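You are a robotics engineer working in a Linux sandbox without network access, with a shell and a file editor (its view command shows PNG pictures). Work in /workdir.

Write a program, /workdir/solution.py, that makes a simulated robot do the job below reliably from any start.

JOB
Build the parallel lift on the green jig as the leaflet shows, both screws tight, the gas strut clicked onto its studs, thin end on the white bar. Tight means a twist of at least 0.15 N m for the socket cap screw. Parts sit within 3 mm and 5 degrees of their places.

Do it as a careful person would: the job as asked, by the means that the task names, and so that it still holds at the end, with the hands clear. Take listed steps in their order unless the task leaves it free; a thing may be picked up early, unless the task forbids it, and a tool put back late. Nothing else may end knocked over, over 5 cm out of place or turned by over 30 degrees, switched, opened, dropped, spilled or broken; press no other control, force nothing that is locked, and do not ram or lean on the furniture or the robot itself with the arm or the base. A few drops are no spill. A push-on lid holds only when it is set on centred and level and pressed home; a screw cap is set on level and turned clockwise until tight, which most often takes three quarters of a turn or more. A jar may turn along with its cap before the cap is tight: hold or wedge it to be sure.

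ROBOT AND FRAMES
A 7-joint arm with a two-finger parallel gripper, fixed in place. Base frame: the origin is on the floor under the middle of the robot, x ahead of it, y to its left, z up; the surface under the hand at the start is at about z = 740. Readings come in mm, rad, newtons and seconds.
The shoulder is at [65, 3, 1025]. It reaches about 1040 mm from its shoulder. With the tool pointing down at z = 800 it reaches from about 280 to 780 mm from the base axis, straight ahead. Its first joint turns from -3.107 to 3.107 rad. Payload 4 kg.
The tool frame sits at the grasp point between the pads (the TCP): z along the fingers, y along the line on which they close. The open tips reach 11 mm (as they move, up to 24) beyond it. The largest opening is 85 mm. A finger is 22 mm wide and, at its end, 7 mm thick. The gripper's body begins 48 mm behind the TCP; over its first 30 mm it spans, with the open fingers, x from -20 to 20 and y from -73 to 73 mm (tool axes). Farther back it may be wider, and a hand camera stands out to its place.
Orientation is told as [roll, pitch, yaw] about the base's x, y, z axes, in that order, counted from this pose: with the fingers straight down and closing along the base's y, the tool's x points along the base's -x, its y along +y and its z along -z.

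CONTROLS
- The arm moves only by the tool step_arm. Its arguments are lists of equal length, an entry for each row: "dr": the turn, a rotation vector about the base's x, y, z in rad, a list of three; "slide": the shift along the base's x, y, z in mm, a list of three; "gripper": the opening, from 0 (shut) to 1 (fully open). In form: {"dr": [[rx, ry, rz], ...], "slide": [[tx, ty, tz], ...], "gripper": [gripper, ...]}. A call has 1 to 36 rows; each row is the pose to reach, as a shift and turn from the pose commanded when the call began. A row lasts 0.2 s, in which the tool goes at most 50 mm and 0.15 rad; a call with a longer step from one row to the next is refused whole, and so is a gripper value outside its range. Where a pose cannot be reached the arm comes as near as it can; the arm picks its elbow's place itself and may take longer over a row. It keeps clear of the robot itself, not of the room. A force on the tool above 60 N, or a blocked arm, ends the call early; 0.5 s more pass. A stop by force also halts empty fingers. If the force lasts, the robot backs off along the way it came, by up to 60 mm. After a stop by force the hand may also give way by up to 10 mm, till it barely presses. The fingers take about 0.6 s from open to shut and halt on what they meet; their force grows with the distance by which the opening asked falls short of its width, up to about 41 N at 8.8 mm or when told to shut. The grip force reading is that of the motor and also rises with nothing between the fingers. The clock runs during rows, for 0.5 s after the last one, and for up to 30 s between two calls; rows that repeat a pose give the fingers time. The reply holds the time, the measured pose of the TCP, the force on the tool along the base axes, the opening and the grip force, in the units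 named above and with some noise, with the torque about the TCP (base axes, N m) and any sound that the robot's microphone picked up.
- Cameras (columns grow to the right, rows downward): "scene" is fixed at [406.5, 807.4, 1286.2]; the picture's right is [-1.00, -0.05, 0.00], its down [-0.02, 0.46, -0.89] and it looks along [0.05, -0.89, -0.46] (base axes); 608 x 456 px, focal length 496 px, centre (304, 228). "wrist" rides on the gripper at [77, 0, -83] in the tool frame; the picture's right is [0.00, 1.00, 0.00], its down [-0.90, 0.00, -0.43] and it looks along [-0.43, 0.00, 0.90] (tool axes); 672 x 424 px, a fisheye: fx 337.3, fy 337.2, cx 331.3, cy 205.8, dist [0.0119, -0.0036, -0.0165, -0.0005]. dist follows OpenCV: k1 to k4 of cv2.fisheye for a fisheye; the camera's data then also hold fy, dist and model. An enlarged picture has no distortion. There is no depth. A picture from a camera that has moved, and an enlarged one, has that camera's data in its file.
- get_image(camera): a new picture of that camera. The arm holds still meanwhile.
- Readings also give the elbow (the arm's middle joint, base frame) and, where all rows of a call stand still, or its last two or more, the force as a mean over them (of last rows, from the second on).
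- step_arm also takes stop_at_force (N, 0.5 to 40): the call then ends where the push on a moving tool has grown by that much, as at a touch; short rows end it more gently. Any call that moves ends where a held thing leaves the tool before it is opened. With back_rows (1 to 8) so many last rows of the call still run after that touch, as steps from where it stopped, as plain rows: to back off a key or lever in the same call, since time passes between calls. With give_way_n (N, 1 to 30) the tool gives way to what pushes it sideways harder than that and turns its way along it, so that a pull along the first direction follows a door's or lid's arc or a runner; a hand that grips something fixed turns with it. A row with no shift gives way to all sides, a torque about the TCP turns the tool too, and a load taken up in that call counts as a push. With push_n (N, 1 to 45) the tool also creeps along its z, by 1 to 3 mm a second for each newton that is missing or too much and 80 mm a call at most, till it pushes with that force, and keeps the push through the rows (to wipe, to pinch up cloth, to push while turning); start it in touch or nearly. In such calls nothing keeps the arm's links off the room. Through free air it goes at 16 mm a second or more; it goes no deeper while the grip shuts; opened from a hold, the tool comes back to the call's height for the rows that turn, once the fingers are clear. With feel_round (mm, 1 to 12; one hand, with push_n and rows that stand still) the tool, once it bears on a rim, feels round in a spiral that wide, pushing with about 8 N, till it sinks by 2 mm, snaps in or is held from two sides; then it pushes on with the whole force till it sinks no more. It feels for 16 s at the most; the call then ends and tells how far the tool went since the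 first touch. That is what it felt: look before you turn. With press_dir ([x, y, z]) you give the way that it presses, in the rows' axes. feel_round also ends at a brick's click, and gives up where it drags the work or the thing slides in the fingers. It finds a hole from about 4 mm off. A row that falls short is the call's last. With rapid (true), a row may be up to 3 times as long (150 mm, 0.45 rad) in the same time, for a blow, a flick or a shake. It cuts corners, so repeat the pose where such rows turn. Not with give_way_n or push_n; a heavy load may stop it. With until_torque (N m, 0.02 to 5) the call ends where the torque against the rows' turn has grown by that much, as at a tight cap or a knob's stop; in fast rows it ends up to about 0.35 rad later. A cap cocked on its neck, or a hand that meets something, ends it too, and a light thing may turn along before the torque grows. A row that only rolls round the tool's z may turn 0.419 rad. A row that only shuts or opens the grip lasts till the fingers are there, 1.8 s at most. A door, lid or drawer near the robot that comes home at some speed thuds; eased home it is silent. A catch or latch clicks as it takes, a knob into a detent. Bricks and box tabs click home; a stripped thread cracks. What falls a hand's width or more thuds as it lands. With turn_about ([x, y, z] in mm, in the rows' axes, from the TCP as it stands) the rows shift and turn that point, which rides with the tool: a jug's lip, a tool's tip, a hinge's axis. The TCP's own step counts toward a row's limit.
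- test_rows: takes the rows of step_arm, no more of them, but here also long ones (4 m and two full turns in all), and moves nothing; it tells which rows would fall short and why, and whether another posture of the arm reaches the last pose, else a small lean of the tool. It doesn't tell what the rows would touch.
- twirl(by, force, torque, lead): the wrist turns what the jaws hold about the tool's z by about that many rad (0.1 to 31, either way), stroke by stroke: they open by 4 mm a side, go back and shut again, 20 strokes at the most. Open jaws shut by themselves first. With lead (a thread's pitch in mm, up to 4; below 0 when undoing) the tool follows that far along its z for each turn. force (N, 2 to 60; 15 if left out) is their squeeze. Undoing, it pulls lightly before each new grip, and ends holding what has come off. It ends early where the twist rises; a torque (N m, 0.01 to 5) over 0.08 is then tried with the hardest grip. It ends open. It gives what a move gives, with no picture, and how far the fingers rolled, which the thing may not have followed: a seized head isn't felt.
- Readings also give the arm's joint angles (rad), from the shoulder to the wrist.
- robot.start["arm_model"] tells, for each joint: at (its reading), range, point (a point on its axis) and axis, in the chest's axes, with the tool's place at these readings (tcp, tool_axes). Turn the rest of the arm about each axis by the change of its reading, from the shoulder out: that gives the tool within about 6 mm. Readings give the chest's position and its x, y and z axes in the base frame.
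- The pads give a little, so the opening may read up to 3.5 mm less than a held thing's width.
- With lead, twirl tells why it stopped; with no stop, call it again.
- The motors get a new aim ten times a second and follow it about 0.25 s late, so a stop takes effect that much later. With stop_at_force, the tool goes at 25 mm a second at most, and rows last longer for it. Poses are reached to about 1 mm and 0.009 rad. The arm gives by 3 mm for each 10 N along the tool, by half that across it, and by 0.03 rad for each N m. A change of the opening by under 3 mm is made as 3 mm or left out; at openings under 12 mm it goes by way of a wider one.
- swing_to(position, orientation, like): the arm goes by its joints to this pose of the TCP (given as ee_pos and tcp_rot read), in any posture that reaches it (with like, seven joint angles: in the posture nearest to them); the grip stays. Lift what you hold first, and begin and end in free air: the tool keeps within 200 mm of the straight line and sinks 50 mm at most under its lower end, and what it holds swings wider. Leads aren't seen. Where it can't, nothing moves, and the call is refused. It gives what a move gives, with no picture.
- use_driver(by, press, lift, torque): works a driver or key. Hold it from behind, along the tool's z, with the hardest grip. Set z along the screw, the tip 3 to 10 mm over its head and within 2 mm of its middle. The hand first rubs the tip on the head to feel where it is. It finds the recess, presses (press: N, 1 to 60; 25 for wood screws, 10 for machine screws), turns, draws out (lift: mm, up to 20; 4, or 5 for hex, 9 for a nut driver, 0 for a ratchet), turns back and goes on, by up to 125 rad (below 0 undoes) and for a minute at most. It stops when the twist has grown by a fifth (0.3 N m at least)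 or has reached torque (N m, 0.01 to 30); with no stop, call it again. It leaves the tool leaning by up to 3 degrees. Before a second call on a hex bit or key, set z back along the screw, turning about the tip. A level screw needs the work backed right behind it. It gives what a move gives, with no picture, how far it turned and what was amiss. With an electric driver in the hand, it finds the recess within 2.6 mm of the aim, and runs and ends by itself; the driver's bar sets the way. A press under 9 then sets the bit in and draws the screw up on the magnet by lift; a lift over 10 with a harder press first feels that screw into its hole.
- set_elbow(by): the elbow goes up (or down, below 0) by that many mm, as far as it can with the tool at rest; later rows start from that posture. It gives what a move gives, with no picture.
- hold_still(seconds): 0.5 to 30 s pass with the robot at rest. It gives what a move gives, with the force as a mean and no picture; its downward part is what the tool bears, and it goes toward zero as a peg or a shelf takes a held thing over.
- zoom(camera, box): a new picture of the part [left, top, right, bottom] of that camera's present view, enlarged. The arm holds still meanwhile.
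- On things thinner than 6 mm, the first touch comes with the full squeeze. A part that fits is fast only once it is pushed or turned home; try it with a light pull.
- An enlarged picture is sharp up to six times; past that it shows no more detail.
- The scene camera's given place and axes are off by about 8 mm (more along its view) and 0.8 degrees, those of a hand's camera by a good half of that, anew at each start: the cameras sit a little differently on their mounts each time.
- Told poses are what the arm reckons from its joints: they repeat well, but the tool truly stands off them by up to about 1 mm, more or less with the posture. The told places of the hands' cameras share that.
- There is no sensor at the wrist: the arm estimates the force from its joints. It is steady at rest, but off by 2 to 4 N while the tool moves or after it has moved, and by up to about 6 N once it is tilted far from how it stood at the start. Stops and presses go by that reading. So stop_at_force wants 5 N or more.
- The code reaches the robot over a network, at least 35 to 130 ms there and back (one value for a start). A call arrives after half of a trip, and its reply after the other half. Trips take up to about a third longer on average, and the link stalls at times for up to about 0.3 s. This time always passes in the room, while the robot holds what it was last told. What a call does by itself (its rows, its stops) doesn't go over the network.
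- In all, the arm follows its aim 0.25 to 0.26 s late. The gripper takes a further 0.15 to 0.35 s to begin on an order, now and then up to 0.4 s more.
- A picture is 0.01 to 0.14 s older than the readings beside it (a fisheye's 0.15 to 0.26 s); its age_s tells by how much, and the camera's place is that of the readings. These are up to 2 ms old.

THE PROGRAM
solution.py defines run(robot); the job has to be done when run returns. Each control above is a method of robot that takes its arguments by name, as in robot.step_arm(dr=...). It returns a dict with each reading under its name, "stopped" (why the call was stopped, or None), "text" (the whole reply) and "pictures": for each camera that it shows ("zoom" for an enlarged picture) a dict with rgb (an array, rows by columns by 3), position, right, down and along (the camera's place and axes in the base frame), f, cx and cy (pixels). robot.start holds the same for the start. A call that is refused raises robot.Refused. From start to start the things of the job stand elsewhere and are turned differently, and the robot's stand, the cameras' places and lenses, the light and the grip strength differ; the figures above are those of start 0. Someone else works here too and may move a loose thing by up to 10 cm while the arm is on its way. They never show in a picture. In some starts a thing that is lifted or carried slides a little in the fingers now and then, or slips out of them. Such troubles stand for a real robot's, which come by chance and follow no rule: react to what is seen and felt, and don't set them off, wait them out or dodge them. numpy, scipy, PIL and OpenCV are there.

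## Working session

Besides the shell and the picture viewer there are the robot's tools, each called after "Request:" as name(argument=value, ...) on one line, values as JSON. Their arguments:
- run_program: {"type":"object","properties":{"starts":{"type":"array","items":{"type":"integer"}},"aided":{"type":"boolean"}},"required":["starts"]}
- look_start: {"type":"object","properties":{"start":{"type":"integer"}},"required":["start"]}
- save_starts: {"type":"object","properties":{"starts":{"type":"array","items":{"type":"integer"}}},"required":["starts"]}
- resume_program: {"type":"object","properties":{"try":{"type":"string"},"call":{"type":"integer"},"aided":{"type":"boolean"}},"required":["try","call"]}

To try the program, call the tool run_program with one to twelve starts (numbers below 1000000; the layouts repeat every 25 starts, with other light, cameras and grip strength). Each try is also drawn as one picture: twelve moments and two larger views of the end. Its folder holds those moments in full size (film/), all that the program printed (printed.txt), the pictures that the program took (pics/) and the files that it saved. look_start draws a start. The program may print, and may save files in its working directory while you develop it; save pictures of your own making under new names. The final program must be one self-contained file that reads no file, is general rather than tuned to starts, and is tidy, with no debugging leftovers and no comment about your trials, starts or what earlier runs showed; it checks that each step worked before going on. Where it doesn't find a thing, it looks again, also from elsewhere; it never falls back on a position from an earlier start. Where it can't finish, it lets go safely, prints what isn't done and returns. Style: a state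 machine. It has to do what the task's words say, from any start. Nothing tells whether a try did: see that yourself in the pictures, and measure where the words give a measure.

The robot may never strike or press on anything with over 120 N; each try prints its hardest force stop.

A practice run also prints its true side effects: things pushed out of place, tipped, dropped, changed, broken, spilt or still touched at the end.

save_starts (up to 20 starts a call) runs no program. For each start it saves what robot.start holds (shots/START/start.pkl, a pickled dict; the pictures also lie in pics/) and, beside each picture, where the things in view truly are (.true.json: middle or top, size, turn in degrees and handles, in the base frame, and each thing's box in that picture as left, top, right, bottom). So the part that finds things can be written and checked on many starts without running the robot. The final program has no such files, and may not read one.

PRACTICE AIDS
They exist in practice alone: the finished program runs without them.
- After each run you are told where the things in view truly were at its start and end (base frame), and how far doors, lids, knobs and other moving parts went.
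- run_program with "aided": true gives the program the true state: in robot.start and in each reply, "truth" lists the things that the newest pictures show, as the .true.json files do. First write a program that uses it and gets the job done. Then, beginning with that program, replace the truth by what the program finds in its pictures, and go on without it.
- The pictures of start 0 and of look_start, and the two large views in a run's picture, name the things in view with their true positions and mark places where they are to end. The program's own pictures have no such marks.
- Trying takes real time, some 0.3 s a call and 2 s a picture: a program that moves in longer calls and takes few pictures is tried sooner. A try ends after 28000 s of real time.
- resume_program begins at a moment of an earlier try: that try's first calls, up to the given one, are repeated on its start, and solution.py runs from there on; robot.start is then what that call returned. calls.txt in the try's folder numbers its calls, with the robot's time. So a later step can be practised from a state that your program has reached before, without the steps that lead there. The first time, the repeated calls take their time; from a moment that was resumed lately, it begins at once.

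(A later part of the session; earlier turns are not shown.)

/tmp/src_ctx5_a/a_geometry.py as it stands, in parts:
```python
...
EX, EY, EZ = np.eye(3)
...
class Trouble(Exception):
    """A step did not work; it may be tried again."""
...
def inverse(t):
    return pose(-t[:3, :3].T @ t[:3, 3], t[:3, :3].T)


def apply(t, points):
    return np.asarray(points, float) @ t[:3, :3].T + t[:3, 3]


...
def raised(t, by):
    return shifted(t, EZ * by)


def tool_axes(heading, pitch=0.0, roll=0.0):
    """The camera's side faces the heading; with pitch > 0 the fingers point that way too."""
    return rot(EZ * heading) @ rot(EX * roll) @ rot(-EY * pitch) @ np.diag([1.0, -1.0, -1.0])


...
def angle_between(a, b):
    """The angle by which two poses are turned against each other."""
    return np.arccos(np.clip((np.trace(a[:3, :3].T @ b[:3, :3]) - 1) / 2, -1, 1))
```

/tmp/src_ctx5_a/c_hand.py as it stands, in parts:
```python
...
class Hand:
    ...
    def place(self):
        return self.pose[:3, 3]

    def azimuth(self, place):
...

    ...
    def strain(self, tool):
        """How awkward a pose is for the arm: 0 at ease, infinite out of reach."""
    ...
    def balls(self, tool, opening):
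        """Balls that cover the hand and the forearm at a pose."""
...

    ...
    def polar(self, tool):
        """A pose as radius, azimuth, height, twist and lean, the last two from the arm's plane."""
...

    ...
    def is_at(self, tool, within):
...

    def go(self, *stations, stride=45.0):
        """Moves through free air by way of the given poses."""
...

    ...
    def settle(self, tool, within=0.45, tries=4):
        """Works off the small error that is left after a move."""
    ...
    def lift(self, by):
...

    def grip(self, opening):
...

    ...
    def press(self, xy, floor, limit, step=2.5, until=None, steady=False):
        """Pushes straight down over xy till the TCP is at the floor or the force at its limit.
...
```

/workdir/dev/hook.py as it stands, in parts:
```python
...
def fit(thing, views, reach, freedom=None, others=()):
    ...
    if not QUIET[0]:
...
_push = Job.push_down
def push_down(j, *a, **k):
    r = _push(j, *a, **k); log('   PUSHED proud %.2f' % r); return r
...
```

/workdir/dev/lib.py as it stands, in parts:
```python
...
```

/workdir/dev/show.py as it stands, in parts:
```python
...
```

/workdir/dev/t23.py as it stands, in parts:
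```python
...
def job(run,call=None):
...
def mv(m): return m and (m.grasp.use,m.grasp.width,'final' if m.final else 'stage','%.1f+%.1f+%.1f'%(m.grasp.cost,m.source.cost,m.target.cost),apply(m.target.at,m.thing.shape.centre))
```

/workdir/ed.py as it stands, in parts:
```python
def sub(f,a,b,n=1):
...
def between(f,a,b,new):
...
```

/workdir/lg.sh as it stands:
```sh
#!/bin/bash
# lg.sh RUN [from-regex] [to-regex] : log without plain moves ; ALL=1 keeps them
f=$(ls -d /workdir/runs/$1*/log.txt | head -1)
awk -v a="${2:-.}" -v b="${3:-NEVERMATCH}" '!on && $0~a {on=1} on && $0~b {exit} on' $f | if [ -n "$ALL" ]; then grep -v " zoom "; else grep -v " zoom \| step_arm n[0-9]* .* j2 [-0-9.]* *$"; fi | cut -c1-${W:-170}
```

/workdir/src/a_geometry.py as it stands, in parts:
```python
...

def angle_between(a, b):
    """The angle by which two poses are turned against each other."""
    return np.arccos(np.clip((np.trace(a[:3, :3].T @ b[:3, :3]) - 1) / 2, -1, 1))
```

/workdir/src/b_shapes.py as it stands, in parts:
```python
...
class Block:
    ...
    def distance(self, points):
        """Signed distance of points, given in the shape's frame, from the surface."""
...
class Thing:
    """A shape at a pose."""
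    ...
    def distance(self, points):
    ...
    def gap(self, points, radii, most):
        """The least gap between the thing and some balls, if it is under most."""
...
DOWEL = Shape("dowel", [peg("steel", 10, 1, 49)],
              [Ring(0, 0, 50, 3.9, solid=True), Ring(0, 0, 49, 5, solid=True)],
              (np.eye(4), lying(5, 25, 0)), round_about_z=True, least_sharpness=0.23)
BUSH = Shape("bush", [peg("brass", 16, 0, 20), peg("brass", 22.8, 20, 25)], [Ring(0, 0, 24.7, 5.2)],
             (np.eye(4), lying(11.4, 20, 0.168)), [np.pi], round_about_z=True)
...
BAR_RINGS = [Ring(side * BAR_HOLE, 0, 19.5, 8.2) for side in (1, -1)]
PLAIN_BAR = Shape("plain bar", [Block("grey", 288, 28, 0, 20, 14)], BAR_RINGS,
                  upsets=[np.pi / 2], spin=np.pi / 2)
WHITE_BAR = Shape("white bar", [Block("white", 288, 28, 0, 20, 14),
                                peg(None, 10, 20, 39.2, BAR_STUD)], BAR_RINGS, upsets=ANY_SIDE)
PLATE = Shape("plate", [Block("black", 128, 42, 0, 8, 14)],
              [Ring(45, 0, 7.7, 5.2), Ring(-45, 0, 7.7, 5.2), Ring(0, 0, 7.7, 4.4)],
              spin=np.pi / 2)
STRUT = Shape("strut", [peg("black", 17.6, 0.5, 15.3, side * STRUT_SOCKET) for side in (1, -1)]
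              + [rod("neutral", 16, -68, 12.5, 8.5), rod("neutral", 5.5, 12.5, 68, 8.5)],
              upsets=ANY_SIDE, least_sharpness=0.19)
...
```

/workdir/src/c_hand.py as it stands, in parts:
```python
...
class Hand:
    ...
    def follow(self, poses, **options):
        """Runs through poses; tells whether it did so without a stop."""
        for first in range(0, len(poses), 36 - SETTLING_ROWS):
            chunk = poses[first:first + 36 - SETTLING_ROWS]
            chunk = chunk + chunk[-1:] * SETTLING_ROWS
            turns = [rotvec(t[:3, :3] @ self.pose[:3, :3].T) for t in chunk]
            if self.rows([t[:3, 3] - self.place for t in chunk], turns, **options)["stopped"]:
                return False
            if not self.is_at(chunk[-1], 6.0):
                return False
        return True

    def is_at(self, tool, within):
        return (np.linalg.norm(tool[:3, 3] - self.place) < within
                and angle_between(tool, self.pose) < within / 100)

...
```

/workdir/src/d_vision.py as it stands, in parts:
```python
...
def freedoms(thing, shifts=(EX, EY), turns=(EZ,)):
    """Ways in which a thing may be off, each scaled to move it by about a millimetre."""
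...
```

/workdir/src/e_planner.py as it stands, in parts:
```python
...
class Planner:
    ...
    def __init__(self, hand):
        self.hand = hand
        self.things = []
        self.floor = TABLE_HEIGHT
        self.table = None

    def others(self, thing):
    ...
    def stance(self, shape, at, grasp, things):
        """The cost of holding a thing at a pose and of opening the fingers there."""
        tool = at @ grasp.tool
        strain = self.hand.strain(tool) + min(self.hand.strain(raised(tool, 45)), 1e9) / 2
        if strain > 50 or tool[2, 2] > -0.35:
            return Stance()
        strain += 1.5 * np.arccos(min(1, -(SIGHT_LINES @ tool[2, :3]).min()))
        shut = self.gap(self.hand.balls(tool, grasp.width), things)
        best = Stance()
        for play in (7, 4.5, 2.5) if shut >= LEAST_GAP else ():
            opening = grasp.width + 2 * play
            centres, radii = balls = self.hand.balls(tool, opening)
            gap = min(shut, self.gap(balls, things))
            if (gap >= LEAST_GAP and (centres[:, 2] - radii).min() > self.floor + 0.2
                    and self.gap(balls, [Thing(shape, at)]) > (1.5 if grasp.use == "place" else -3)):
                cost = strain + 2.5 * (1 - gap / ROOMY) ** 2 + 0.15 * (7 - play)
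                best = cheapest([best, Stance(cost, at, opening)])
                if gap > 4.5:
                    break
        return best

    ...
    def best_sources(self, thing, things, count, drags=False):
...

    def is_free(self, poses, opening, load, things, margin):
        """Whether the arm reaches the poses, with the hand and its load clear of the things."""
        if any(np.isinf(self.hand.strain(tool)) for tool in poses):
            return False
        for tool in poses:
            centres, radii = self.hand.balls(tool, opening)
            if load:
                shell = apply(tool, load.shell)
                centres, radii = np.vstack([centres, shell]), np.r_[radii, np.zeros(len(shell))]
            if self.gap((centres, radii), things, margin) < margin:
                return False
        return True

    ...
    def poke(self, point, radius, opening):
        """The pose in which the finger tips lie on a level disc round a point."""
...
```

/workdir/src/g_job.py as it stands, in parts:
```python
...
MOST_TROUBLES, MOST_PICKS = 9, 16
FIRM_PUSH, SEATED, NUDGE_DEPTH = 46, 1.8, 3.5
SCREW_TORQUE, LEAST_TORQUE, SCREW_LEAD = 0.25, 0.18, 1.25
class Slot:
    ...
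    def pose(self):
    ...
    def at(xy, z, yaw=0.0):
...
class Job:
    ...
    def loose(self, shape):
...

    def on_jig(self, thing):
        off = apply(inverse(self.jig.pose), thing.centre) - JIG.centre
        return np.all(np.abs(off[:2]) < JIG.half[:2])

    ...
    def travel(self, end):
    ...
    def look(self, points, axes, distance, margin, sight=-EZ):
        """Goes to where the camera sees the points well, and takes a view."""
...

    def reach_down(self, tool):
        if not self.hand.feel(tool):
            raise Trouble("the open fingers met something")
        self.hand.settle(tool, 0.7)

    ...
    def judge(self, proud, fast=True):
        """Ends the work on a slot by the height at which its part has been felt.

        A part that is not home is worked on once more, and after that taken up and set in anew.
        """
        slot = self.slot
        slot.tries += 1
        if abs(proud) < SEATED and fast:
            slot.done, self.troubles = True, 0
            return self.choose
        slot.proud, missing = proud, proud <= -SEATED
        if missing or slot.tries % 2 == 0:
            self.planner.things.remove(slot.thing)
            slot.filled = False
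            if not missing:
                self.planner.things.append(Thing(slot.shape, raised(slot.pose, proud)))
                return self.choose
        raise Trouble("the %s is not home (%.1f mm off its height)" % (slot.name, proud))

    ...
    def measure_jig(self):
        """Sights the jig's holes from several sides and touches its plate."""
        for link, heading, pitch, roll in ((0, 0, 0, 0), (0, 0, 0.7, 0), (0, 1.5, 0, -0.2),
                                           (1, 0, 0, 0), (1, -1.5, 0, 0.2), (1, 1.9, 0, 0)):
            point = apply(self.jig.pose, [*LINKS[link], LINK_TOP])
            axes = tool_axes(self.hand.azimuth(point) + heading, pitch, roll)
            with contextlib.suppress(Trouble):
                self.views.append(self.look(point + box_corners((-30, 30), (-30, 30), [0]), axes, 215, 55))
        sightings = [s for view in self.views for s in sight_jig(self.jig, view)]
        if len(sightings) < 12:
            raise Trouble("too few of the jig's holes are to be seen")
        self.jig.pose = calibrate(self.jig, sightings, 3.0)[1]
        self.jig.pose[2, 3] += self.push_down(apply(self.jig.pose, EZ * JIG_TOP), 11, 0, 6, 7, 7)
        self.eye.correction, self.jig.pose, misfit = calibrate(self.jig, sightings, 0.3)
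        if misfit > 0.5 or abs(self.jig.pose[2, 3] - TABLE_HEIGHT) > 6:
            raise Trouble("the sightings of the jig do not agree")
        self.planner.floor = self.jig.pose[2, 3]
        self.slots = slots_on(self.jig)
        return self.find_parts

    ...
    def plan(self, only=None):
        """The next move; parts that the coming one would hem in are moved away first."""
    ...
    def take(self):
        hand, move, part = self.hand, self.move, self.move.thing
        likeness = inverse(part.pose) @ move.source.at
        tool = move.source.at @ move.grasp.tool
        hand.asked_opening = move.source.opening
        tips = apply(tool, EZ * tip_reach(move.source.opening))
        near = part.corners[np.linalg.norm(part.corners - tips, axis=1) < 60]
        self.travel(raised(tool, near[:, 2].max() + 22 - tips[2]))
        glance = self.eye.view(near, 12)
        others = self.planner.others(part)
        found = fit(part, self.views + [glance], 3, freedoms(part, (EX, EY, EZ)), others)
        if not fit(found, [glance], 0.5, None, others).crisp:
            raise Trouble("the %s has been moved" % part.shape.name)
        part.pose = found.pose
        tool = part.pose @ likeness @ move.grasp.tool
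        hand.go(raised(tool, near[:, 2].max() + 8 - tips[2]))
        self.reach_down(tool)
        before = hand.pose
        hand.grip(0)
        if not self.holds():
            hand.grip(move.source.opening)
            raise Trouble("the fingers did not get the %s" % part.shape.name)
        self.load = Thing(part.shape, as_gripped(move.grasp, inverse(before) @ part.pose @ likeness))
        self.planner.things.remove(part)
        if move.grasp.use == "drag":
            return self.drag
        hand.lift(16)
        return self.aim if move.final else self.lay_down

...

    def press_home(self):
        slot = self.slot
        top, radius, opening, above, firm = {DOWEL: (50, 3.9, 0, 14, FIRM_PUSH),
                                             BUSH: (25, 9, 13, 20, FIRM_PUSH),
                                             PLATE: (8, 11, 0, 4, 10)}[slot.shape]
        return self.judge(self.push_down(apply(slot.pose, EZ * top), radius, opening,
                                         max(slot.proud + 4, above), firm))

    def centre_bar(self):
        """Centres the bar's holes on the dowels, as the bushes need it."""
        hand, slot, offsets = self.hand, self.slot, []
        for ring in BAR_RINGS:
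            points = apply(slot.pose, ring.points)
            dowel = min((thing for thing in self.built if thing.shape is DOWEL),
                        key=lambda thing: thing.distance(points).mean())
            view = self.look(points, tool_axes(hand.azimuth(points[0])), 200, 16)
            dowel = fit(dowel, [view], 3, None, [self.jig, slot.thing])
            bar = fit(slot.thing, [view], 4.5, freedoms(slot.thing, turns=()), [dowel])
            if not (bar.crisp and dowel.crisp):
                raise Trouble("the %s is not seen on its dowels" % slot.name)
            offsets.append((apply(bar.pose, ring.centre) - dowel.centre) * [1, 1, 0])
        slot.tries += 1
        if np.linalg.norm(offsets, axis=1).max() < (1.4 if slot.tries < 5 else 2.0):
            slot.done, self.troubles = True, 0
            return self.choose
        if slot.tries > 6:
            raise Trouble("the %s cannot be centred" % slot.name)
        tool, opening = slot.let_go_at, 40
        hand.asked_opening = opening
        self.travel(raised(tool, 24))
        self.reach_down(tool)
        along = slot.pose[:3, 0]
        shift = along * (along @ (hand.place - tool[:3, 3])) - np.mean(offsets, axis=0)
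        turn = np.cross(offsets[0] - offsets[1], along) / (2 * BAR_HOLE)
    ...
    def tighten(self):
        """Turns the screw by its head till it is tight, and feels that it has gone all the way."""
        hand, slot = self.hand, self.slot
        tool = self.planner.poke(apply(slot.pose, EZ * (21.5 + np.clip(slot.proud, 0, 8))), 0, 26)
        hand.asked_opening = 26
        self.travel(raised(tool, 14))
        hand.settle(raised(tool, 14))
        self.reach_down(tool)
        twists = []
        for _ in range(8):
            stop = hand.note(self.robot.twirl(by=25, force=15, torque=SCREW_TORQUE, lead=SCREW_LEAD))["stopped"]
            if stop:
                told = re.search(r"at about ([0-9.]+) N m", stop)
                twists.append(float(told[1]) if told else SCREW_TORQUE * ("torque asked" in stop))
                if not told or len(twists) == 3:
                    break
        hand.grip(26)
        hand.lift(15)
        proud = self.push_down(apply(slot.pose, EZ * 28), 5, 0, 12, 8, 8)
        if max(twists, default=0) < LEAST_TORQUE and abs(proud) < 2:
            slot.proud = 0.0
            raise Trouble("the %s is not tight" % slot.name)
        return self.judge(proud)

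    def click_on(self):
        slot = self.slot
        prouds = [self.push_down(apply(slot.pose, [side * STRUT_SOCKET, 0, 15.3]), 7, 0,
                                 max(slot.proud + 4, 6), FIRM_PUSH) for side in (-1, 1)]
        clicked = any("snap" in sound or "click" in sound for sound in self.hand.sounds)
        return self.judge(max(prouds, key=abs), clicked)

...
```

```bash
cd /workdir; cat runs/036_start37/printed.txt | uniq -c; W=200 ./lg.sh 036_start37 "== choose strut" | grep "^==\|^!!\|DROPPED\|PUSHED\|  move \|HELD\|^       strut" | awk '/HELD/{h=$0; next} {if(h!="")print h; h=""; print}' | grep -v "== choose\|== recover\|== survey\|== find_parts" | cut -c1-150 | sed -n 1,90p
```

```text
      1 aim: the dowel has left the fingers
      1 aim: the white bar has left the fingers
      2 aim: the arm did not get where it was sent (None)
      4 inspect: the strut is not where it was seen
      1 click_on: the strut is not home (8.5 mm off its height)
      1 inspect: the strut is not where it was seen
      1 click_on: the strut is not home (8.7 mm off its height)
      1 click_on: the strut is not home (8.4 mm off its height)
      1 Not done: strut
   move strut [ 685.22 -325.57  748.58] final cost 0.6+1.0+0.3 open 31 31 from [705.58  -0.48 765.46  -1.25   0.    -0.  ] to [625.78  -0.24 816.96  -
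== inspect strut after call 1010
   move strut [ 682.88 -325.47  756.  ] stage cost 1.1+2.2+5.1 open 31 31 from [699.92  -0.47 778.35  -1.24   0.04  -0.04] to [725.77   0.09 772.88  -
== take strut after call 1022
      HELD short gas strut at [683.0, -325.0, 772.0] in tool [-0.9  -0.28 -0.03] yaw -98.0 tilt 77 belief tilt 70
== lay_down strut after call 1028
      HELD short gas strut at [796.0, 67.0, 754.0] in tool [-1.68  0.33 -0.69] yaw -60.0 tilt 45 belief tilt 37
== leave_on_table strut after call 1034
      HELD short gas strut at [814.0, 78.0, 749.0] in tool [ -2.21 -13.74  15.74] yaw -60.0 tilt 164 belief tilt 37
       strut [818.1   79.18 748.58] yaw -59.2 sc 0.80 sh 0.48 wk 0.00 share 1.00
   move strut [818.1   79.18 748.58] final cost 0.7+0.4+0.4 open 31 31 from [751.28   0.14 767.44  -1.17  -0.55  -0.23] to [619.71  -0.19 818.94  -1.3
== inspect strut after call 1057
!! inspect Trouble('the strut is not where it was seen')
   move strut [818.1   79.18 748.58] final cost 0.7+0.4+0.4 open 31 31 from [751.28   0.14 767.44  -1.17  -0.55  -0.23] to [619.71  -0.19 818.94  -1.3
       strut [818.47  79.4  748.58] yaw -59.6 sc 0.78 sh 0.48 wk 0.00 share 1.00
   move strut [818.47  79.4  748.58] final cost 0.7+0.4+0.4 open 31 31 from [751.82   0.14 767.44  -1.18  -0.55  -0.23] to [619.71  -0.19 818.94  -1.3
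== inspect strut after call 1090
!! inspect Trouble('the strut is not where it was seen')
   move strut [818.47  79.4  748.58] final cost 0.7+0.4+0.4 open 31 31 from [751.82   0.14 767.44  -1.18  -0.55  -0.23] to [619.71  -0.19 818.94  -1.3
       strut [817.8   79.28 750.29] yaw -59.6 sc 0.81 sh 0.50 wk 0.00 share 1.00
   move strut [817.8   79.28 750.29] final cost 0.7+0.4+0.4 open 31 31 from [751.15   0.14 769.15  -1.18  -0.55  -0.23] to [619.71  -0.19 818.94  -1.3
== inspect strut after call 1123
!! inspect Trouble('the strut is not where it was seen')
   move strut [817.8   79.28 750.29] final cost 0.7+0.4+0.4 open 31 31 from [751.15   0.14 769.15  -1.18  -0.55  -0.23] to [619.71  -0.19 818.94  -1.3
       strut [813.37  79.01 762.37] yaw -62.4 sc 0.78 sh 0.46 wk 0.14 share 1.00
   move strut [813.37  79.01 762.37] stage cost 0.5+0.4+0.6 open 31 31 from [747.45   0.14 777.96  -1.23  -0.5   -0.2 ] to [715.3    0.09 767.83  -0.0
== inspect strut after call 1156
   move strut [817.75  78.74 748.88] stage cost 0.9+0.6+4.2 open 31 31 from [747.77   0.12 770.12  -1.17   0.12  -0.28] to [716.93   0.22 772.88   0.8
== take strut after call 1168
      HELD short gas strut at [818.0, 80.0, 764.0] in tool [-1.06 -0.59  0.4 ] yaw -60.0 tilt 170 belief tilt 90
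== lay_down strut after call 1174
      HELD short gas strut at [780.0, 168.0, 753.0] in tool [-1.23 -0.76  0.2 ] yaw 60.0 tilt 118 belief tilt 37
== leave_on_table strut after call 1180
      HELD short gas strut at [792.0, 162.0, 749.0] in tool [-0.43  7.68 11.41] yaw 60.0 tilt 162 belief tilt 37
       strut [790.8  161.43 748.58] yaw 60.4 sc 0.81 sh 0.51 wk 0.00 share 1.00
   move strut [790.8  161.43 748.58] final cost 0.2+0.2+0.3 open 31 31 from [733.59   0.19 767.16   0.86   0.15  -0.13] to [620.58  -0.2  818.66  -1.3
== inspect strut after call 1203
!! inspect Trouble('the strut is not where it was seen')
   move strut [790.8  161.43 748.58] final cost 0.2+0.2+0.3 open 31 31 from [733.59   0.19 767.16   0.86   0.15  -0.13] to [620.58  -0.2  818.66  -1.3
       strut [787.23 160.53 755.94] yaw 64.0 sc 0.66 sh 0.44 wk 0.12 share 1.00
   move strut [787.23 160.53 755.94] stage cost 0.8+0.5+8.2 open 31 26.0 from [730.66   0.19 774.35   0.88   0.42  -0.15] to [713.2    0.24 773.31   0
== inspect strut after call 1237
   move strut [790.92 161.26 748.08] stage cost 0.9+0.3+8.8 open 31 22.0 from [733.03   0.19 769.99   0.86   0.23  -0.19] to [712.57   0.24 770.99   0
== take strut after call 1249
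      HELD short gas strut at [790.0, 161.0, 764.0] in tool [ 0.29 -0.34 -0.4 ] yaw 60.0 tilt 168 belief tilt 180
== lay_down strut after call 1255
      HELD short gas strut at [780.0, 169.0, 757.0] in tool [-0.54  0.2  -0.92] yaw 30.0 tilt 140 belief tilt 127
== leave_on_table strut after call 1261
      HELD short gas strut at [782.0, 167.0, 749.0] in tool [-1.9  -4.67  6.13] yaw 32.0 tilt 171 belief tilt 127
       strut [781.29 166.94 748.58] yaw 32.3 sc 0.77 sh 0.45 wk 0.00 share 1.00
   move strut [781.29 166.94 748.58] final cost 0.2+0.1+0.3 open 31 31 from [719.25   0.22 767.16   0.35   0.07  -0.19] to [620.58  -0.2  818.66  -1.3
== inspect strut after call 1285
   move strut [781.26 167.12 748.58] final cost 0.2+0.1+0.3 open 31 31 from [719.12   0.22 767.16   0.33   0.06  -0.19] to [620.58  -0.2  818.66  -1.3
== take strut after call 1297
      HELD short gas strut at [781.0, 167.0, 763.0] in tool [ 0.19 -0.93  1.74] yaw 32.0 tilt 169 belief tilt 0
== aim strut after call 1303
      HELD short gas strut at [668.0, -146.0, 823.0] in tool [-0.06  0.25  1.48] yaw -90.0 tilt 168 belief tilt 0
== insert strut after call 1305
      HELD short gas strut at [666.0, -146.0, 797.0] in tool [-0.18  1.59  4.04] yaw -91.0 tilt 173 belief tilt 0
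   move strut [781.6  166.42 749.72] final cost 0.2+0.1+0.3 open 31 31 from [719.12   0.22 767.16   0.33   0.06  -0.19] to [620.58  -0.2  818.66  -1.3
== click_on strut after call 1326
   PUSHED proud 8.50
   PUSHED proud -5.50
!! click_on Trouble('the strut is not home (8.5 mm off its height)')
       strut [ 667.98 -146.14  800.08] yaw -90.3 sc 1.00 sh 0.00 wk 0.00 share 0.00
   move strut [781.6  166.42 749.72] final cost 0.2+0.1+0.3 open 31 31 from [719.12   0.22 767.16   0.33   0.06  -0.19] to [620.58  -0.2  818.66  -1.3
== click_on strut after call 1394
   PUSHED proud 8.40
   PUSHED proud -5.60
   move strut [ 667.98 -146.14  808.48] final cost 0.0+0.3+0.3 open 31 31 from [621.05  -0.2  825.36  -1.37   0.    -0.  ] to [621.05  -0.2  816.96  -
== inspect strut after call 1463
   move strut [ 667.94 -147.55  805.86] stage cost 0.0+0.3+1.1 open 31 31 from [621.3   -0.21 823.27  -1.36   0.02   0.01] to [601.35   0.15 765.46   
== take strut after call 1475
      HELD short gas strut at [667.0, -146.0, 813.0] in tool [-1.03  0.24  8.34] yaw -89.0 tilt 173 belief tilt 2
== lay_down strut after call 1481
      HELD short gas strut at [672.0, 99.0, 749.0] in tool [-0.78 -0.56  5.87] yaw 30.0 tilt 175 belief tilt 0
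== leave_on_table strut after call 1488
      HELD short gas strut at [672.0, 98.0, 749.0] in tool [-1.05  0.32  5.77] yaw 30.0 tilt 169 belief tilt 0
   move strut [672.08  98.88 748.58] final cost 0.0+0.1+0.3 open 31 31 from [601.35   0.15 765.46   0.38   0.    -0.  ] to [621.05  -0.2  816.96  -1.3
== inspect strut after call 1491
   move strut [672.45  96.34 748.08] stage cost 0.9+0.9+4.4 open 26.0 26.0 from [603.68   0.13 769.3    0.38   0.28   0.11] to [596.74   0.17 772.3   
== take strut after call 1503
      HELD short gas strut at [672.0, 98.0, 765.0] in tool [ 0.78 -0.54  1.  ] yaw 29.0 tilt 170 belief tilt 180
== lay_down strut after call 1509
      HELD short gas strut at [673.0, 99.0, 751.0] in tool [ 0.68 -0.77  1.23] yaw 30.0 tilt 137 belief tilt 127
== leave_on_table strut after call 1516
      HELD short gas strut at [675.0, 95.0, 749.0] in tool [0.42 1.69 5.46] yaw 30.0 tilt 168 belief tilt 127
       strut [674.96  94.52 748.58] yaw 29.5 sc 0.74 sh 0.42 wk 0.00 share 0.90
   move strut [674.96  94.52 748.58] final cost 0.0+0.1+0.3 open 31 31 from [603.51   0.14 765.46   0.38   0.    -0.  ] to [621.05  -0.2  816.96  -1.3
== inspect strut after call 1539
```

```bash
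cd /workdir; cp -r src /tmp/src_ctx6_a; cat ed.py; for r in runs/028_* runs/030_* runs/033_* runs/035_* runs/036_*; do awk '/^== press_home plate/{on=1; need=0; first=""} /^==/ && !/press_home plate/{on=0} on && /step_arm/ { s=$0; sub(/.*F \[/,"",s); sub(/\].*/,"",s); split(s,a," "); if (a[3]+0>need) need=a[3]+0; p=$0; sub(/.*pos \[/,"",p); sub(/\].*/,"",p); split(p,b," "); if (a[3]+0>4 && first=="") first=b[3]} on && /PUSHED/{printf "(%.1f max %.0f pr %s) ", first-818, need, $3; need=0}' $r/log.txt; done; echo; echo dowels;  for r in runs/028_* runs/030_* runs/033_* runs/035_* runs/036_*; do awk '/^== press_home dowel/{on=1; need=0; first=""} /^==/ && !/press_home dowel/{on=0} on && /step_arm/ { s=$0; sub(/.*F \[/,"",s); sub(/\].*/,"",s); split(s,a," "); p=$0; sub(/.*pos \[/,"",p); sub(/\].*/,"",p); split(p,b," "); if (a[3]+0>need && b[3]>824.3) need=a[3]+0;  if (a[3]+0>4 && first=="") first=b[3]} on && /PUSHED/{printf "(%.0f %.0f %.1f) ", first-823, need, $3; need=0}' $r/log.txt; done; echo; echo strut; grep -h -A40 "^== click_on" runs/028_*/log.txt runs/030_*/log.txt runs/033_*/log.txt runs/036_*/log.txt | grep -B1 "snap" | cut -c1-110 | head -50
```

```text
def sub(f,a,b,n=1):
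    import glob
    f=glob.glob('/workdir/src/%s*.py'%f)[0] if len(f)==1 else f
    s=open(f).read(); assert s.count(a)>=1,(f,a); assert n==0 or s.count(a)==1,('many',f,a); open(f,'w').write(s.replace(a,b))
def between(f,a,b,new):
    import glob
    f=glob.glob('/workdir/src/%s*.py'%f)[0] if len(f)==1 else f
    s=open(f).read(); i=s.index(a); k=s.index(b,i+1) if b else len(s); open(f,'w').write(s[:i]+new+s[k:])
(-0.2 max 12 pr 0.35) (-0.2 max 13 pr 0.35) (0.3 max 15 pr 0.70) (0.1 max 11 pr 0.50) (-0.5 max 11 pr 0.28) (-0.5 max 14 pr 0.28) (-0.3 max 15 pr 0.57) (-0.4 max 14 pr 0.47) (-0.3 max 14 pr 0.52) (-0.1 max 14 pr 0.72) (-0.2 max 14 pr 0.48) (-0.3 max 11 pr 0.38) (-0.2 max 12 pr 0.53) (-0.2 max 14 pr 0.53) (-0.5 max 14 pr 0.54) (-0.5 max 12 pr 0.44) (-0.6 max 11 pr 0.48) (-0.7 max 11 pr 0.38) (-0.3 max 16 pr 0.49) (-0.2 max 13 pr 0.59) (0.2 max 11 pr 0.26) (0.3 max 9 pr 0.36) (0.0 max 12 pr 0.61) (-0.1 max 13 pr 0.51) (-0.1 max 10 pr 0.58) (-0.2 max 10 pr 0.48) (0.2 max 12 pr 0.64) (0.1 max 11 pr 0.54) (-0.2 max 10 pr 0.49) (-0.1 max 12 pr 0.59) (0.6 max 12 pr 0.65) (0.5 max 14 pr 0.55) (-0.5 max 12 pr 0.35) (-0.6 max 11 pr 0.15) (0.3 max 14 pr 0.49) (0.3 max 15 pr 0.70) (0.1 max 10 pr 0.50) (-0.6 max 11 pr 0.27) (-0.4 max 10 pr 0.47) (0.5 max 14 pr 0.62) (0.2 max 14 pr 0.32) (-0.4 max 12 pr 0.37) (-0.7 max 11 pr 0.17) (0.3 max 10 pr 0.60) (0.3 max 11 pr 0.60) (0.3 max 12 pr 0.42) (0.2 max 13 pr 0.32) 
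dowels
(1 0 -0.0) (4 55 2.5) (2 21 0.3) (4 46 3.9) (3 39 1.6) (2 19 -0.1) (6 26 0.3) (-1 0 -0.1) (-1 0 -0.1) (-1 0 -0.2) (5 24 -0.1) (-1 1 -0.2) (5 21 -0.3) (5 19 -0.1) (-2 2 -0.3) (0 2 -0.1) (-1 2 -0.2) (5 28 0.3) (5 22 -0.4) (-1 0 0.0) (5 24 -0.1) (5 23 0.0) (-1 1 0.1) (-1 2 -0.0) (4 19 0.2) (-0 0 -0.0) (4 23 -0.2) (4 22 -0.2) (-2 1 -0.2) (4 24 -0.0) (-1 2 -0.1) (5 22 -0.1) (-0 2 0.0) (-1 2 -0.1) (1 1 -0.1) (0 3 -0.1) (5 18 -0.2) (5 22 -0.4) (-2 2 -0.3) (-2 2 -0.4) (-2 2 -0.3) (4 19 -0.4) (-1 1 0.2) (2 15 -0.3) (-1 2 0.2) (4 53 0.3) (-1 1 -0.2) (5 23 0.1) (4 17 -0.1) (-1 1 -0.2) (2 19 0.0) (4 22 -0.1) (1 0 -0.1) (-1 0 0.0) (-1 0 -0.2) (-1 0 -0.5) (6 27 -0.5) (-0 0 -0.4) (1 2 -0.1) (2 13 -0.2) (-1 2 -0.1) (-1 3 -0.2) (-1 2 -0.1) (-2 0 -0.6) (5 28 -0.1) (-1 1 -0.1) (4 4 0.0) (-1 2 -0.1) (-0 2 0.2) (-1 2 0.0) (-1 2 -0.1) (1 1 -0.0) (5 27 0.3) (-1 0 -0.2) (4 22 0.1) (3 19 -0.2) (-1 1 -0.0) (-1 0 -0.3) (-1 2 -0.2) (-1 1 -0.0) (-1 0 -0.0) (-1 0 -0.2) (-0 2 -0.1) (-0 2 -0.2) (-1 2 -0.2) (2 20 -0.2) (-2 0 -0.6) (4 23 -0.2) (0 1 -0.1) (4 21 -0.1) (-1 1 -0.1) (5 28 -0.1) (6 26 -0.0) (5 24 -0.4) (-1 1 0.2) (5 26 -0.1) (6 24 0.3) (1 1 -0.2) (4 41 -0.1) (3 20 -0.1) (-1 1 0.2) (-1 1 -0.1) (-1 0 -0.1) (-1 1 -0.2) (-1 0 -0.0) (-1 2 -0.0) (-1 2 -0.2) (-1 2 -0.3) (2 21 0.1) (0 1 -0.3) (-1 0 -0.4) (5 22 -0.4) (4 20 -0.3) (-1 1 -0.2) (-0 0 0.1) (5 27 -0.1) (6 34 -0.0) (6 25 -0.2) (-1 1 -0.3) (5 28 -0.4) (6 38 0.0) (1 3 -0.2) 
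strut
   #975 step_arm n1  pos [719.5 -18.6 831.6] F [-1.   3.  18.4] w 0.0 j2 -0.58  
   #976 step_arm n1  pos [719.2 -18.3 830.6] F [-1.8  3.  20.2] w 0.0 j2 -0.58  snap
--
   #934 step_arm n1  pos [618.8 -70.1 831.9] F [ 0.4 -1.3 15.9] w 0.0 j2 -0.34  
   #935 step_arm n1  pos [618.7 -69.8 830.9] F [-0.9 -0.8 18.8] w 0.0 j2 -0.34  snap
--
   #955 step_arm n1  pos [668.6  31.9 831.2] F [-3.8  0.7 19.3] w 0.0 j2 -0.22  
   #956 step_arm n1  pos [668.1  32.  830.2] F [-4.6  0.9 22.2] w 0.0 j2 -0.22  snap
--
   #886 step_arm n1  pos [668.8  30.6 831.2] F [-1.  -0.6 19.3] w 0.0 j2 -0.35  
   #887 step_arm n1  pos [668.4  30.7 830.2] F [-2.5 -1.1 23.1] w 0.0 j2 -0.34  snap
--
   #829 step_arm n1  pos [718.1 -18.  831.1] F [-1.8  0.3 21.1] w 0.0 j2 -0.53  
   #830 step_arm n1  pos [717.9 -17.7 830.6] F [-3.   0.3 22.7] w 0.0 j2 -0.53  snap
--
   #843 step_arm n1  pos [ 616.2 -218.   832. ] F [ 0.3  1.3 20.2] w 0.0 j2 0.45  
   #844 step_arm n1  pos [ 615.9 -217.8  831.1] F [-0.1  2.1 24.9] w 0.0 j2 0.44  snap
--
   #825 step_arm n1  pos [669.3 -68.3 831.2] F [-1.9  0.7 17.2] w 0.0 j2 -0.64  
   #826 step_arm n1  pos [669.2 -68.2 830.1] F [-2.5  2.4 17.5] w 0.0 j2 -0.64  snap
--
   #814 step_arm n1  pos [668.8 -68.8 830.9] F [-1.3  1.3 14.1] w 0.0 j2 0.21  
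   #815 step_arm n1  pos [668.4 -68.7 830.3] F [-2.   1.8 16.9] w 0.0 j2 0.21  snap
--
   #975 step_arm n1  pos [ 666.3 -167.4  831.9] F [-1.9  0.4 26.1] w 0.0 j2 0.25  
   #976 step_arm n1  pos [ 665.9 -167.5  831.1] F [-2.8  0.9 27.3] w 0.0 j2 0.25  snap
--
   #773 step_arm n1  pos [618.3  82.7 831.6] F [-3.2  0.8 13.9] w 0.0 j2 -0.30  
   #774 step_arm n1  pos [618.   83.  830.8] F [-2.4  2.5 15.1] w 0.0 j2 -0.30  snap
--
   #858 step_arm n1  pos [668.  -68.9 831.3] F [-1.   1.7 21.6] w 0.0 j2 0.52  
   #859 step_arm n1  pos [667.6 -68.7 830.7] F [-1.4  2.7 24. ] w 0.0 j2 0.51  snap
--
   #769 step_arm n1  pos [568.8  31.1 831.8] F [-3.6  1.1  9.9] w 0.0 j2 -0.44  
   #770 step_arm n1  pos [568.3  31.2 831.1] F [-3.5  1.5 14.2] w 0.0 j2 -0.44  snap
--
   #850 step_arm n1  pos [719.4 -18.1 831.5] F [-3.1 -0.1 14.1] w 0.0 j2 0.52  
   #851 step_arm n1  pos [718.9 -17.9 830.5] F [-3.6 -0.3 15.9] w 0.0 j2 0.52  snap
--
   #1127 step_arm n1  pos [718.1 -18.3 831.3] F [-2.7 -1.1 21.3] w 0.0 j2 0.02  
   #1128 step_arm n1  pos [717.7 -18.3 830. ] F [-3.2 -0.7 23.3] w 0.0 j2 0.02  snap
--
   #1788 step_arm n1  pos [669.9 -69.  831.8] F [ 4.   1.1 16. ] w 0.0 j2 0.09  
   #1789 step_arm n1  pos [669.6 -69.2 830.9] F [ 3.3  0.5 18.6] w 0.0 j2 0.09  snap
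```

```bash
cd /workdir; cat > /tmp/e1.py <<'EOF'
from ed import *
between('g','    def push_down(','    def reach_down','''    def push_down(self, point, radius, opening, above, firm, tight=0.0):
        """Presses with the finger tips on a spot that should come to lie at a point.

        Only in the tight last millimetres of a press fit does it push as hard as it takes.
        Returns by how much the spot stays higher.
        """
        def enough(force):
            left = hand.place[2] - tool[2, 3]
            return force > (firm if left < 0.8 else np.inf if left < tight else min(firm, MILD_PUSH))

        hand = self.hand
        tool = self.planner.poke(point, radius, opening)
        hand.asked_opening = opening
        self.travel(raised(tool, above + 3))
        hand.settle(raised(tool, above + 3), 0.7)
        proud = np.inf
        for _ in range(6):
            hand.press(tool[:2, 3], tool[2, 3] - 5, np.inf, steady=True, until=enough)
            before, proud = proud, min(proud, hand.pressed_to - tool[2, 3])
            if not 0.8 < proud < min(tight, before - 0.3):
                break
        if opening:
            hand.grip(opening + 7)
        hand.lift(12)
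        return proud

''')
sub('g','FIRM_PUSH, SEATED, NUDGE_DEPTH = 46, 1.8, 3.5','FIRM_PUSH, MILD_PUSH = 46, 24\nSEATED, BUSH_FIT, NUDGE_DEPTH = 1.8, 17.8, 3.5')
sub('g','11, 0, 6, 7, 7)','11, 0, 6, 7)')
sub('g','5, 0, 12, 8, 8)','5, 0, 12, 8)')
sub('g','max(slot.proud + 4, 6), FIRM_PUSH) for','max(slot.proud + 4, 6), FIRM_PUSH, 5) for')
between('g','    def press_home(','        slot.tries += 1\n        if np.linalg.norm(offsets','''    def press_home(self):
        slot = self.slot
        top, radius, opening, above, firm, tight = {DOWEL: (50, 3.9, 0, 14, FIRM_PUSH, 10),
                                                    BUSH: (25, 9, 13, 20, FIRM_PUSH, BUSH_FIT),
                                                    PLATE: (8, 11, 0, 4, 12, 0)}[slot.shape]
        proud = self.push_down(apply(slot.pose, EZ * top), radius, opening,
                               max(slot.proud + 4, above), firm, tight)
        if slot.shape is BUSH and proud > BUSH_FIT:
            bar = self.nearest_slot(slot.thing.centre, PLAIN_BAR, WHITE_BAR)
            bar.done, bar.tries = False, 0
        return self.judge(proud)

    def bar_offset(self, ring):
        """How far a hole of the bar lies off its dowel."""
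        slot = self.slot
        points = apply(slot.pose, ring.points)
        bush = self.nearest_slot(points[0], BUSH)
        if bush.done:
            return np.zeros(3)
        pin = (Thing(BUSH, raised(bush.pose, bush.proud)) if bush.filled
               else self.nearest_slot(points[0], DOWEL).thing)
        view = self.look(points, tool_axes(self.hand.azimuth(points[0])), 200, 16)
        pin = fit(pin, [view], 3, None, [self.jig, slot.thing])
        bar = fit(slot.thing, [view], 4.5, freedoms(slot.thing, turns=()), [pin])
        if not (bar.crisp and pin.crisp):
            raise Trouble("the %s is not seen on its dowels" % slot.name)
        return (apply(bar.pose, ring.centre) - pin.centre) * [1, 1, 0]

    def centre_bar(self):
        """Centres the bar's holes on the dowels, as the bushes need it."""
        hand, slot = self.hand, self.slot
        offsets = [self.bar_offset(ring) for ring in BAR_RINGS]
''')
sub('g','''    def on_jig(self''','''    def nearest_slot(self, point, *shapes):
        return min((slot for slot in self.slots if slot.shape in shapes),
                   key=lambda slot: slot.thing.distance(point))

    def on_jig(self''')
# variation of grasps
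sub('g','''        hand.go(raised(tool, near[:, 2].max() + 8 - tips[2]))
        self.reach_down(tool)''','''        self.planner.vain_grasps.append(tool)
        hand.go(raised(tool, near[:, 2].max() + 8 - tips[2]))
        self.reach_down(tool)''')
sub('g','''        self.load = Thing(part.shape, as_gripped''','''        self.planner.vain_grasps.pop()
        self.load = Thing(part.shape, as_gripped''')
sub('e','''        self.things = []
        self.floor''','''        self.things, self.vain_grasps = [], []
        self.floor''')
sub('e','''        shut = self.gap(self.hand.balls(tool, grasp.width), things)
''','''        strain += 3 * sum(is_near(tool, vain, 12, 0.25) for vain in self.vain_grasps)
        shut = self.gap(self.hand.balls(tool, grasp.width), things)
''')
sub('e','''(1.5 if grasp.use == "place" else -3)''','''(1.5 if grasp.use in ("place", "drag") else -3)''')
sub('a','''def angle_between(a, b):
    """The angle by which two poses are turned against each other."""
    return np.arccos(np.clip((np.trace(a[:3, :3].T @ b[:3, :3]) - 1) / 2, -1, 1))
''','''def angle_between(a, b):
    """The angle by which two poses are turned against each other."""
    return np.arccos(np.clip((np.trace(a[:3, :3].T @ b[:3, :3]) - 1) / 2, -1, 1))


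def is_near(a, b, distance, angle):
    return np.linalg.norm((a - b)[:3, 3]) < distance and angle_between(a, b) < angle
''')
sub('c','''            if not self.is_at(chunk[-1], 6.0):''','''            if not is_near(self.pose, chunk[-1], 6.0, 0.06):''')
between('c','    def is_at(','    def go(','')
# leaving a pose that is out of bounds
between('e','    def is_free(','        for tool in poses:\n            centres','''    def is_free(self, poses, opening, load, things, margin):
        """Whether the arm reaches the poses, with the hand and its load clear of the things.

        A way may begin in postures that would not be chosen, if the arm is in one already.
        """
        reached = [np.isfinite(self.hand.strain(tool)) for tool in poses]
        if reached != sorted(reached) or not all(reached) and np.isfinite(self.hand.strain(self.hand.pose)):
            return False
''')
sub('g','''        hand.grip(26)
        hand.lift(15)
''','''        hand.grip(26)
        hand.lift(15)
        hand.go(raised(tool, 14))
''')
EOF
python3 /tmp/e1.py; grep -n "is_at" src/* dev/hook.py
```

```text
(no output)
```

```bash
cd /workdir; python3 - <<'EOF'
from ed import *
between('e','        reached = [np.isfinite','        for tool in poses:\n            centres','''        def out_of_reach(tool):
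            return np.isinf(self.hand.strain(tool))

        later = itertools.dropwhile(out_of_reach, poses) if out_of_reach(self.hand.pose) else poses
        if any(map(out_of_reach, later)):
            return False
''')
EOF
cd dev; cat > t25.py <<'EOF'
from t23 import *
import time
j,D=job('036_start28',1018)
t=j.loose(STRUT)[0]
t0=time.time()
m=j.plan(); print(mv(m), time.time()-t0)
if m:
    T=m.source.at@m.grasp.tool; print(j.hand.polar(T), m.source.opening, np.degrees(np.arccos(abs(T[:3,1]@t.pose[:3,0]))), inverse(t.pose)[:3]@T[:,3])
for g,s in j.planner.best_sources(t,j.planner.others(t),10,True):
    T=s.at@g.tool; print('%.1f %.1f'%(g.cost,s.cost), j.hand.polar(T), s.opening, 'angle to axis %.0f'%np.degrees(np.arccos(abs(T[:3,1]@t.pose[:3,0]))), j.planner.gap(j.hand.balls(T,g.width+1),[t]))
EOF
python3 t25.py
```

```text
('drag', 17.6, 'stage', '1.1+0.5+28.3', array([ 724.21, -294.13,  748.01])) 2.004312753677368
[867.61  -0.55 766.27  -0.39  -0.29  -0.69] 31.6 45.00000000000001 [70.84 -6.16 26.74]
1.1 0.5 [867.61  -0.55 766.27  -0.39  -0.29  -0.69] 31.6 angle to axis 45 -1.0325577167460949
1.4 1.4 [866.45  -0.54 763.39  -0.79  -0.71  -0.7 ] 31.6 angle to axis 68 0.7016428920230027
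1.4 1.5 [867.61  -0.55 766.27   2.75  -0.29  -0.69] 31.6 angle to axis 45 -1.0325577167460949
```

```bash
cd /workdir; cat runs/036_start26/printed.txt | uniq -c; W=200 ./lg.sh 036_start26 "DROPPED plate" | grep "^==\|^!!\|DROPPED\|PUSHED\|  move \|^       plate\|fit r.*plate" | grep -v "== choose\|== recover\|== survey\|== find_parts\|plate rest" | cut -c1-175 | sed -n 1,64p
```

```text
      1 insert: the arm did not get where it was sent (None)
      1 take: the plain bar has been moved
      1 aim: the arm did not get where it was sent (stopped in row 4: the held thing left the tool; the commanded pose is now the measured one)
      2 aim: the arm did not get where it was sent (None)
      1 take: the plate has been moved
      5 inspect: the plate is not where it was seen
      1 take: the plate has been moved
      1 inspect: the plate is not where it was seen
      1 Not done: plate 1, plate 2, screw 1, screw 2, strut
   DROPPED plate 1 near [ 683.92 -150.5   868.55] pic 129
!! aim Trouble('the arm did not get where it was sent (None)')
       plate [ 704.76 -409.42  759.54] yaw 73.1 sc 0.93 sh 0.63 wk 0.00 share 1.00
       plate [ 679.61 -163.17  791.54] yaw -45.4 sc 0.38 sh 0.43 wk 0.00 share 0.98
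   move plate [ 679.61 -163.17  791.54] final cost 0.7+0.3+0.0 open 56 56 from [651.18  -0.27 810.72  -0.53   0.    -0.  ] to [684.59   0.04 808.22  -0.04   0.    -0.  ]
== inspect plate 1 after call 810
      fit r7.0 f- plate [ 680.52 -162.76  791.54] yaw -45.2 sc 0.40 sh 0.26 wk 0.00 share 0.99 moved [0.91 0.41 0.  ] turn 0.2 pics [139]
      fit r7.0 f6 plate [ 680.73 -162.7   793.73] yaw -45.3 sc 0.50 sh 0.33 wk 0.34 share 1.00 moved [0.21 0.06 2.19] turn 19.3 pics [139, 140, 141]
      fit r2.3 f6 plate [ 680.74 -162.69  793.72] yaw -45.3 sc 0.51 sh 0.34 wk 0.34 share 1.00 moved [ 0.01  0.01 -0.02] turn 0.4 pics [139, 140, 141]
      fit r2.0 f- plate [ 679.5  -164.    743.54] yaw -44.8 sc 0.06 sh 0.09 wk 0.00 share 0.52 moved [-1.24 -1.31  0.  ] turn 0.6 pics [139, 140, 141]
   move plate [ 680.74 -162.69  793.72] stage cost 0.5+0.5+1.7 open 56 56 from [638.56  -0.27 811.77  -0.53   0.3   -0.17] to [660.     0.23 762.72  -0.23   0.    -0.  ]
== take plate 1 after call 816
      fit r3.0 f4 plate [ 680.84 -162.67  793.59] yaw -45.3 sc 0.52 sh 0.31 wk 0.34 share 1.00 moved [ 0.1   0.01 -0.13] turn 0.0 pics [139, 140, 141, 142]
      fit r0.5 f- plate [ 681.02 -162.45  793.59] yaw -45.4 sc 0.54 sh 0.28 wk 0.34 share 1.00 moved [0.18 0.23 0.  ] turn 0.1 pics [142]
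!! take Trouble('the plate has been moved')
       plate [ 705.09 -409.41  759.54] yaw 72.8 sc 0.82 sh 0.61 wk 0.00 share 1.00
       plate [ 658.85 -228.62  794.22] yaw -0.2 sc 0.47 sh 0.32 wk 0.35 share 0.97
   move plate [ 658.85 -228.62  794.22] stage cost 0.5+0.7+1.8 open 56 56 from [638.37  -0.36 812.22   0.35  -0.32  -0.14] to [660.     0.23 762.72  -0.23   0.    -0.  ]
== inspect plate 1 after call 839
      fit r7.0 f- plate [ 656.49 -225.5   794.22] yaw 0.1 sc 0.10 sh 0.21 wk 0.35 share 0.99 moved [-2.36  3.13  0.  ] turn 0.3 pics [153]
      fit r7.0 f6 plate [ 656.72 -224.21  787.67] yaw 95.8 sc 0.15 sh 0.19 wk 0.52 share 0.91 moved [ 0.23  1.29 -6.54] turn 9.9 pics [153, 154, 155]
      fit r2.3 f6 plate [ 656.68 -224.27  787.65] yaw 95.8 sc 0.15 sh 0.19 wk 0.53 share 0.91 moved [-0.04 -0.06 -0.02] turn 0.3 pics [153, 154, 155]
      fit r2.0 f- plate [ 657.76 -223.94  743.54] yaw 0.0 sc 0.68 sh 0.46 wk 0.00 share 0.25 moved [1.09 0.33 0.  ] turn 1.1 pics [153, 154, 155]
!! inspect Trouble('the plate is not where it was seen')
   move plate [ 658.85 -228.62  794.22] stage cost 0.5+0.7+1.8 open 56 56 from [638.37  -0.36 812.22   0.35  -0.32  -0.14] to [660.     0.23 762.72  -0.23   0.    -0.  ]
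       plate [ 704.78 -409.04  759.54] yaw 73.1 sc 0.88 sh 0.62 wk 0.00 share 1.00
       plate [ 663.05 -220.78  794.1 ] yaw 85.4 sc 0.48 sh 0.35 wk 0.63 share 1.00
   move plate [ 663.05 -220.78  794.1 ] stage cost 0.5+1.0+1.8 open 56 56 from [639.36  -0.33 809.6    0.35  -0.61  -0.16] to [660.     0.23 762.72  -0.23   0.    -0.  ]
== inspect plate 1 after call 865
      fit r7.0 f- plate [ 662.08 -219.68  794.1 ] yaw 88.9 sc 0.16 sh 0.20 wk 0.63 share 1.00 moved [-0.97  1.1   0.  ] turn 3.5 pics [166]
      fit r7.0 f6 plate [ 661.27 -224.27  792.53] yaw 89.5 sc 0.06 sh 0.16 wk 1.08 share 0.95 moved [-0.82 -4.59 -1.58] turn 26.2 pics [166, 167, 168]
      fit r2.3 f6 plate [ 661.48 -224.34  792.91] yaw 90.3 sc 0.06 sh 0.15 wk 1.09 share 0.93 moved [ 0.21 -0.07  0.39] turn 0.9 pics [166, 167, 168]
      fit r2.0 f- plate [ 662.78 -223.62  743.54] yaw 4.0 sc 0.25 sh 0.16 wk 0.00 share 0.08 moved [1.31 0.73 0.  ] turn 3.6 pics [166, 167, 168]
!! inspect Trouble('the plate is not where it was seen')
   move plate [ 663.05 -220.78  794.1 ] stage cost 0.5+1.0+1.8 open 56 56 from [639.36  -0.33 809.6    0.35  -0.61  -0.16] to [660.     0.23 762.72  -0.23   0.    -0.  ]
       plate [ 705.   -409.28  759.54] yaw 73.2 sc 0.93 sh 0.62 wk 0.00 share 1.00
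       plate [ 654.94 -220.    771.5 ] yaw 5.9 sc 0.52 sh 0.34 wk 0.25 share 0.51
   move plate [ 654.94 -220.    771.5 ] stage cost 0.7+0.4+1.8 open 56 56 from [642.49  -0.35 792.61   0.47   0.21  -0.13] to [671.69   0.23 762.72  -0.23   0.    -0.  ]
== inspect plate 1 after call 891
      fit r7.0 f- plate [ 655.89 -221.98  771.5 ] yaw 2.0 sc 0.51 sh 0.27 wk 0.25 share 0.57 moved [ 0.94 -1.99  0.  ] turn 3.9 pics [179]
      fit r7.0 f6 plate [ 656.1  -223.33  762.63] yaw 0.9 sc 0.44 sh 0.26 wk 0.10 share 0.43 moved [ 0.22 -1.34 -8.87] turn 9.3 pics [179, 180, 181]
      fit r2.3 f6 plate [ 656.1  -223.33  762.63] yaw 0.9 sc 0.44 sh 0.26 wk 0.10 share 0.43 moved [0. 0. 0.] turn 0.0 pics [179, 180, 181]
      fit r2.0 f- plate [ 655.59 -223.89  743.54] yaw 0.2 sc 0.42 sh 0.35 wk 0.00 share 0.12 moved [-0.51 -0.57  0.  ] turn 0.8 pics [179, 180, 181]
!! inspect Trouble('the plate is not where it was seen')
   move plate [ 654.94 -220.    771.5 ] stage cost 0.7+0.4+1.8 open 56 56 from [642.49  -0.35 792.61   0.47   0.21  -0.13] to [671.69   0.23 762.72  -0.23   0.    -0.  ]
       plate [ 704.76 -409.12  759.54] yaw 72.8 sc 0.84 sh 0.62 wk 0.00 share 1.00
       plate [732.05  24.34 780.93] yaw 1.5 sc 0.44 sh 0.40 wk 0.15 share 0.74
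   move plate [732.05  24.34 780.93] stage cost 0.7+1.3+1.2 open 56 56 from [681.7    0.04 801.63  -0.01  -0.03  -0.14] to [671.69   0.23 762.72  -0.23   0.    -0.  ]
== inspect plate 1 after call 918
      fit r7.0 f- plate [732.68  23.68 780.93] yaw -0.3 sc 0.35 sh 0.27 wk 0.15 share 0.78 moved [ 0.63 -0.67  0.  ] turn 1.9 pics [192]
      fit r7.0 f6 plate [734.36  23.92 776.28] yaw 0.0 sc 0.17 sh 0.15 wk 0.19 share 0.58 moved [ 1.68  0.24 -4.65] turn 7.9 pics [192, 193, 194]
      fit r2.3 f6 plate [734.37  23.89 776.55] yaw -0.2 sc 0.17 sh 0.15 wk 0.24 share 0.59 moved [ 0.01 -0.03  0.27] turn 3.1 pics [192, 193, 194]
      fit r2.0 f- plate [735.07  24.19 743.54] yaw -2.2 sc 0.65 sh 0.33 wk 0.00 share 0.20 moved [0.7 0.3 0. ] turn 1.4 pics [192, 193, 194]
!! inspect Trouble('the plate is not where it was seen')
   move plate [732.05  24.34 780.93] stage cost 0.7+1.3+1.2 open 56 56 from [681.7    0.04 801.63  -0.01  -0.03  -0.14] to [671.69   0.23 762.72  -0.23   0.    -0.  ]
       plate [ 704.66 -409.04  759.54] yaw 73.0 sc 0.83 sh 0.62 wk 0.00 share 1.00
       plate [730.61  29.03 789.22] yaw 0.0 sc 0.36 sh 0.36 wk 0.22 share 0.91
   move plate [730.61  29.03 789.22] stage cost 0.5+1.4+1.2 open 47.0 56 from [671.73   0.04 807.92  -0.04   0.22   0.02] to [660.     0.23 762.72  -0.23   0.    -0.  ]
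== inspect plate 1 after call 944
      fit r7.0 f- plate [730.55  21.9  789.22] yaw 0.5 sc 0.34 sh 0.20 wk 0.22 share 0.93 moved [-0.06 -7.13  0.  ] turn 0.5 pics [205]
      fit r7.0 f6 plate [731.71  24.21 780.01] yaw -1.1 sc 0.13 sh 0.19 wk 0.18 share 0.73 moved [ 1.16  2.31 -9.22] turn 21.3 pics [205, 206, 207]
      fit r2.3 f6 plate [731.33  23.94 778.15] yaw -1.0 sc 0.14 sh 0.14 wk 0.18 share 0.66 moved [-0.37 -0.27 -1.86] turn 2.4 pics [205, 206, 207]
      fit r2.0 f- plate [733.26  23.35 743.54] yaw -0.1 sc 0.62 sh 0.46 wk 0.00 share 0.15 moved [ 1.93 -0.59  0.  ] turn 0.5 pics [205, 206, 207]
!! inspect Trouble('the plate is not where it was seen')
```

```bash
cd /workdir/dev; python3 show.py 036_start26 139 140 141 142 153 179
```

```text
(no output)
```

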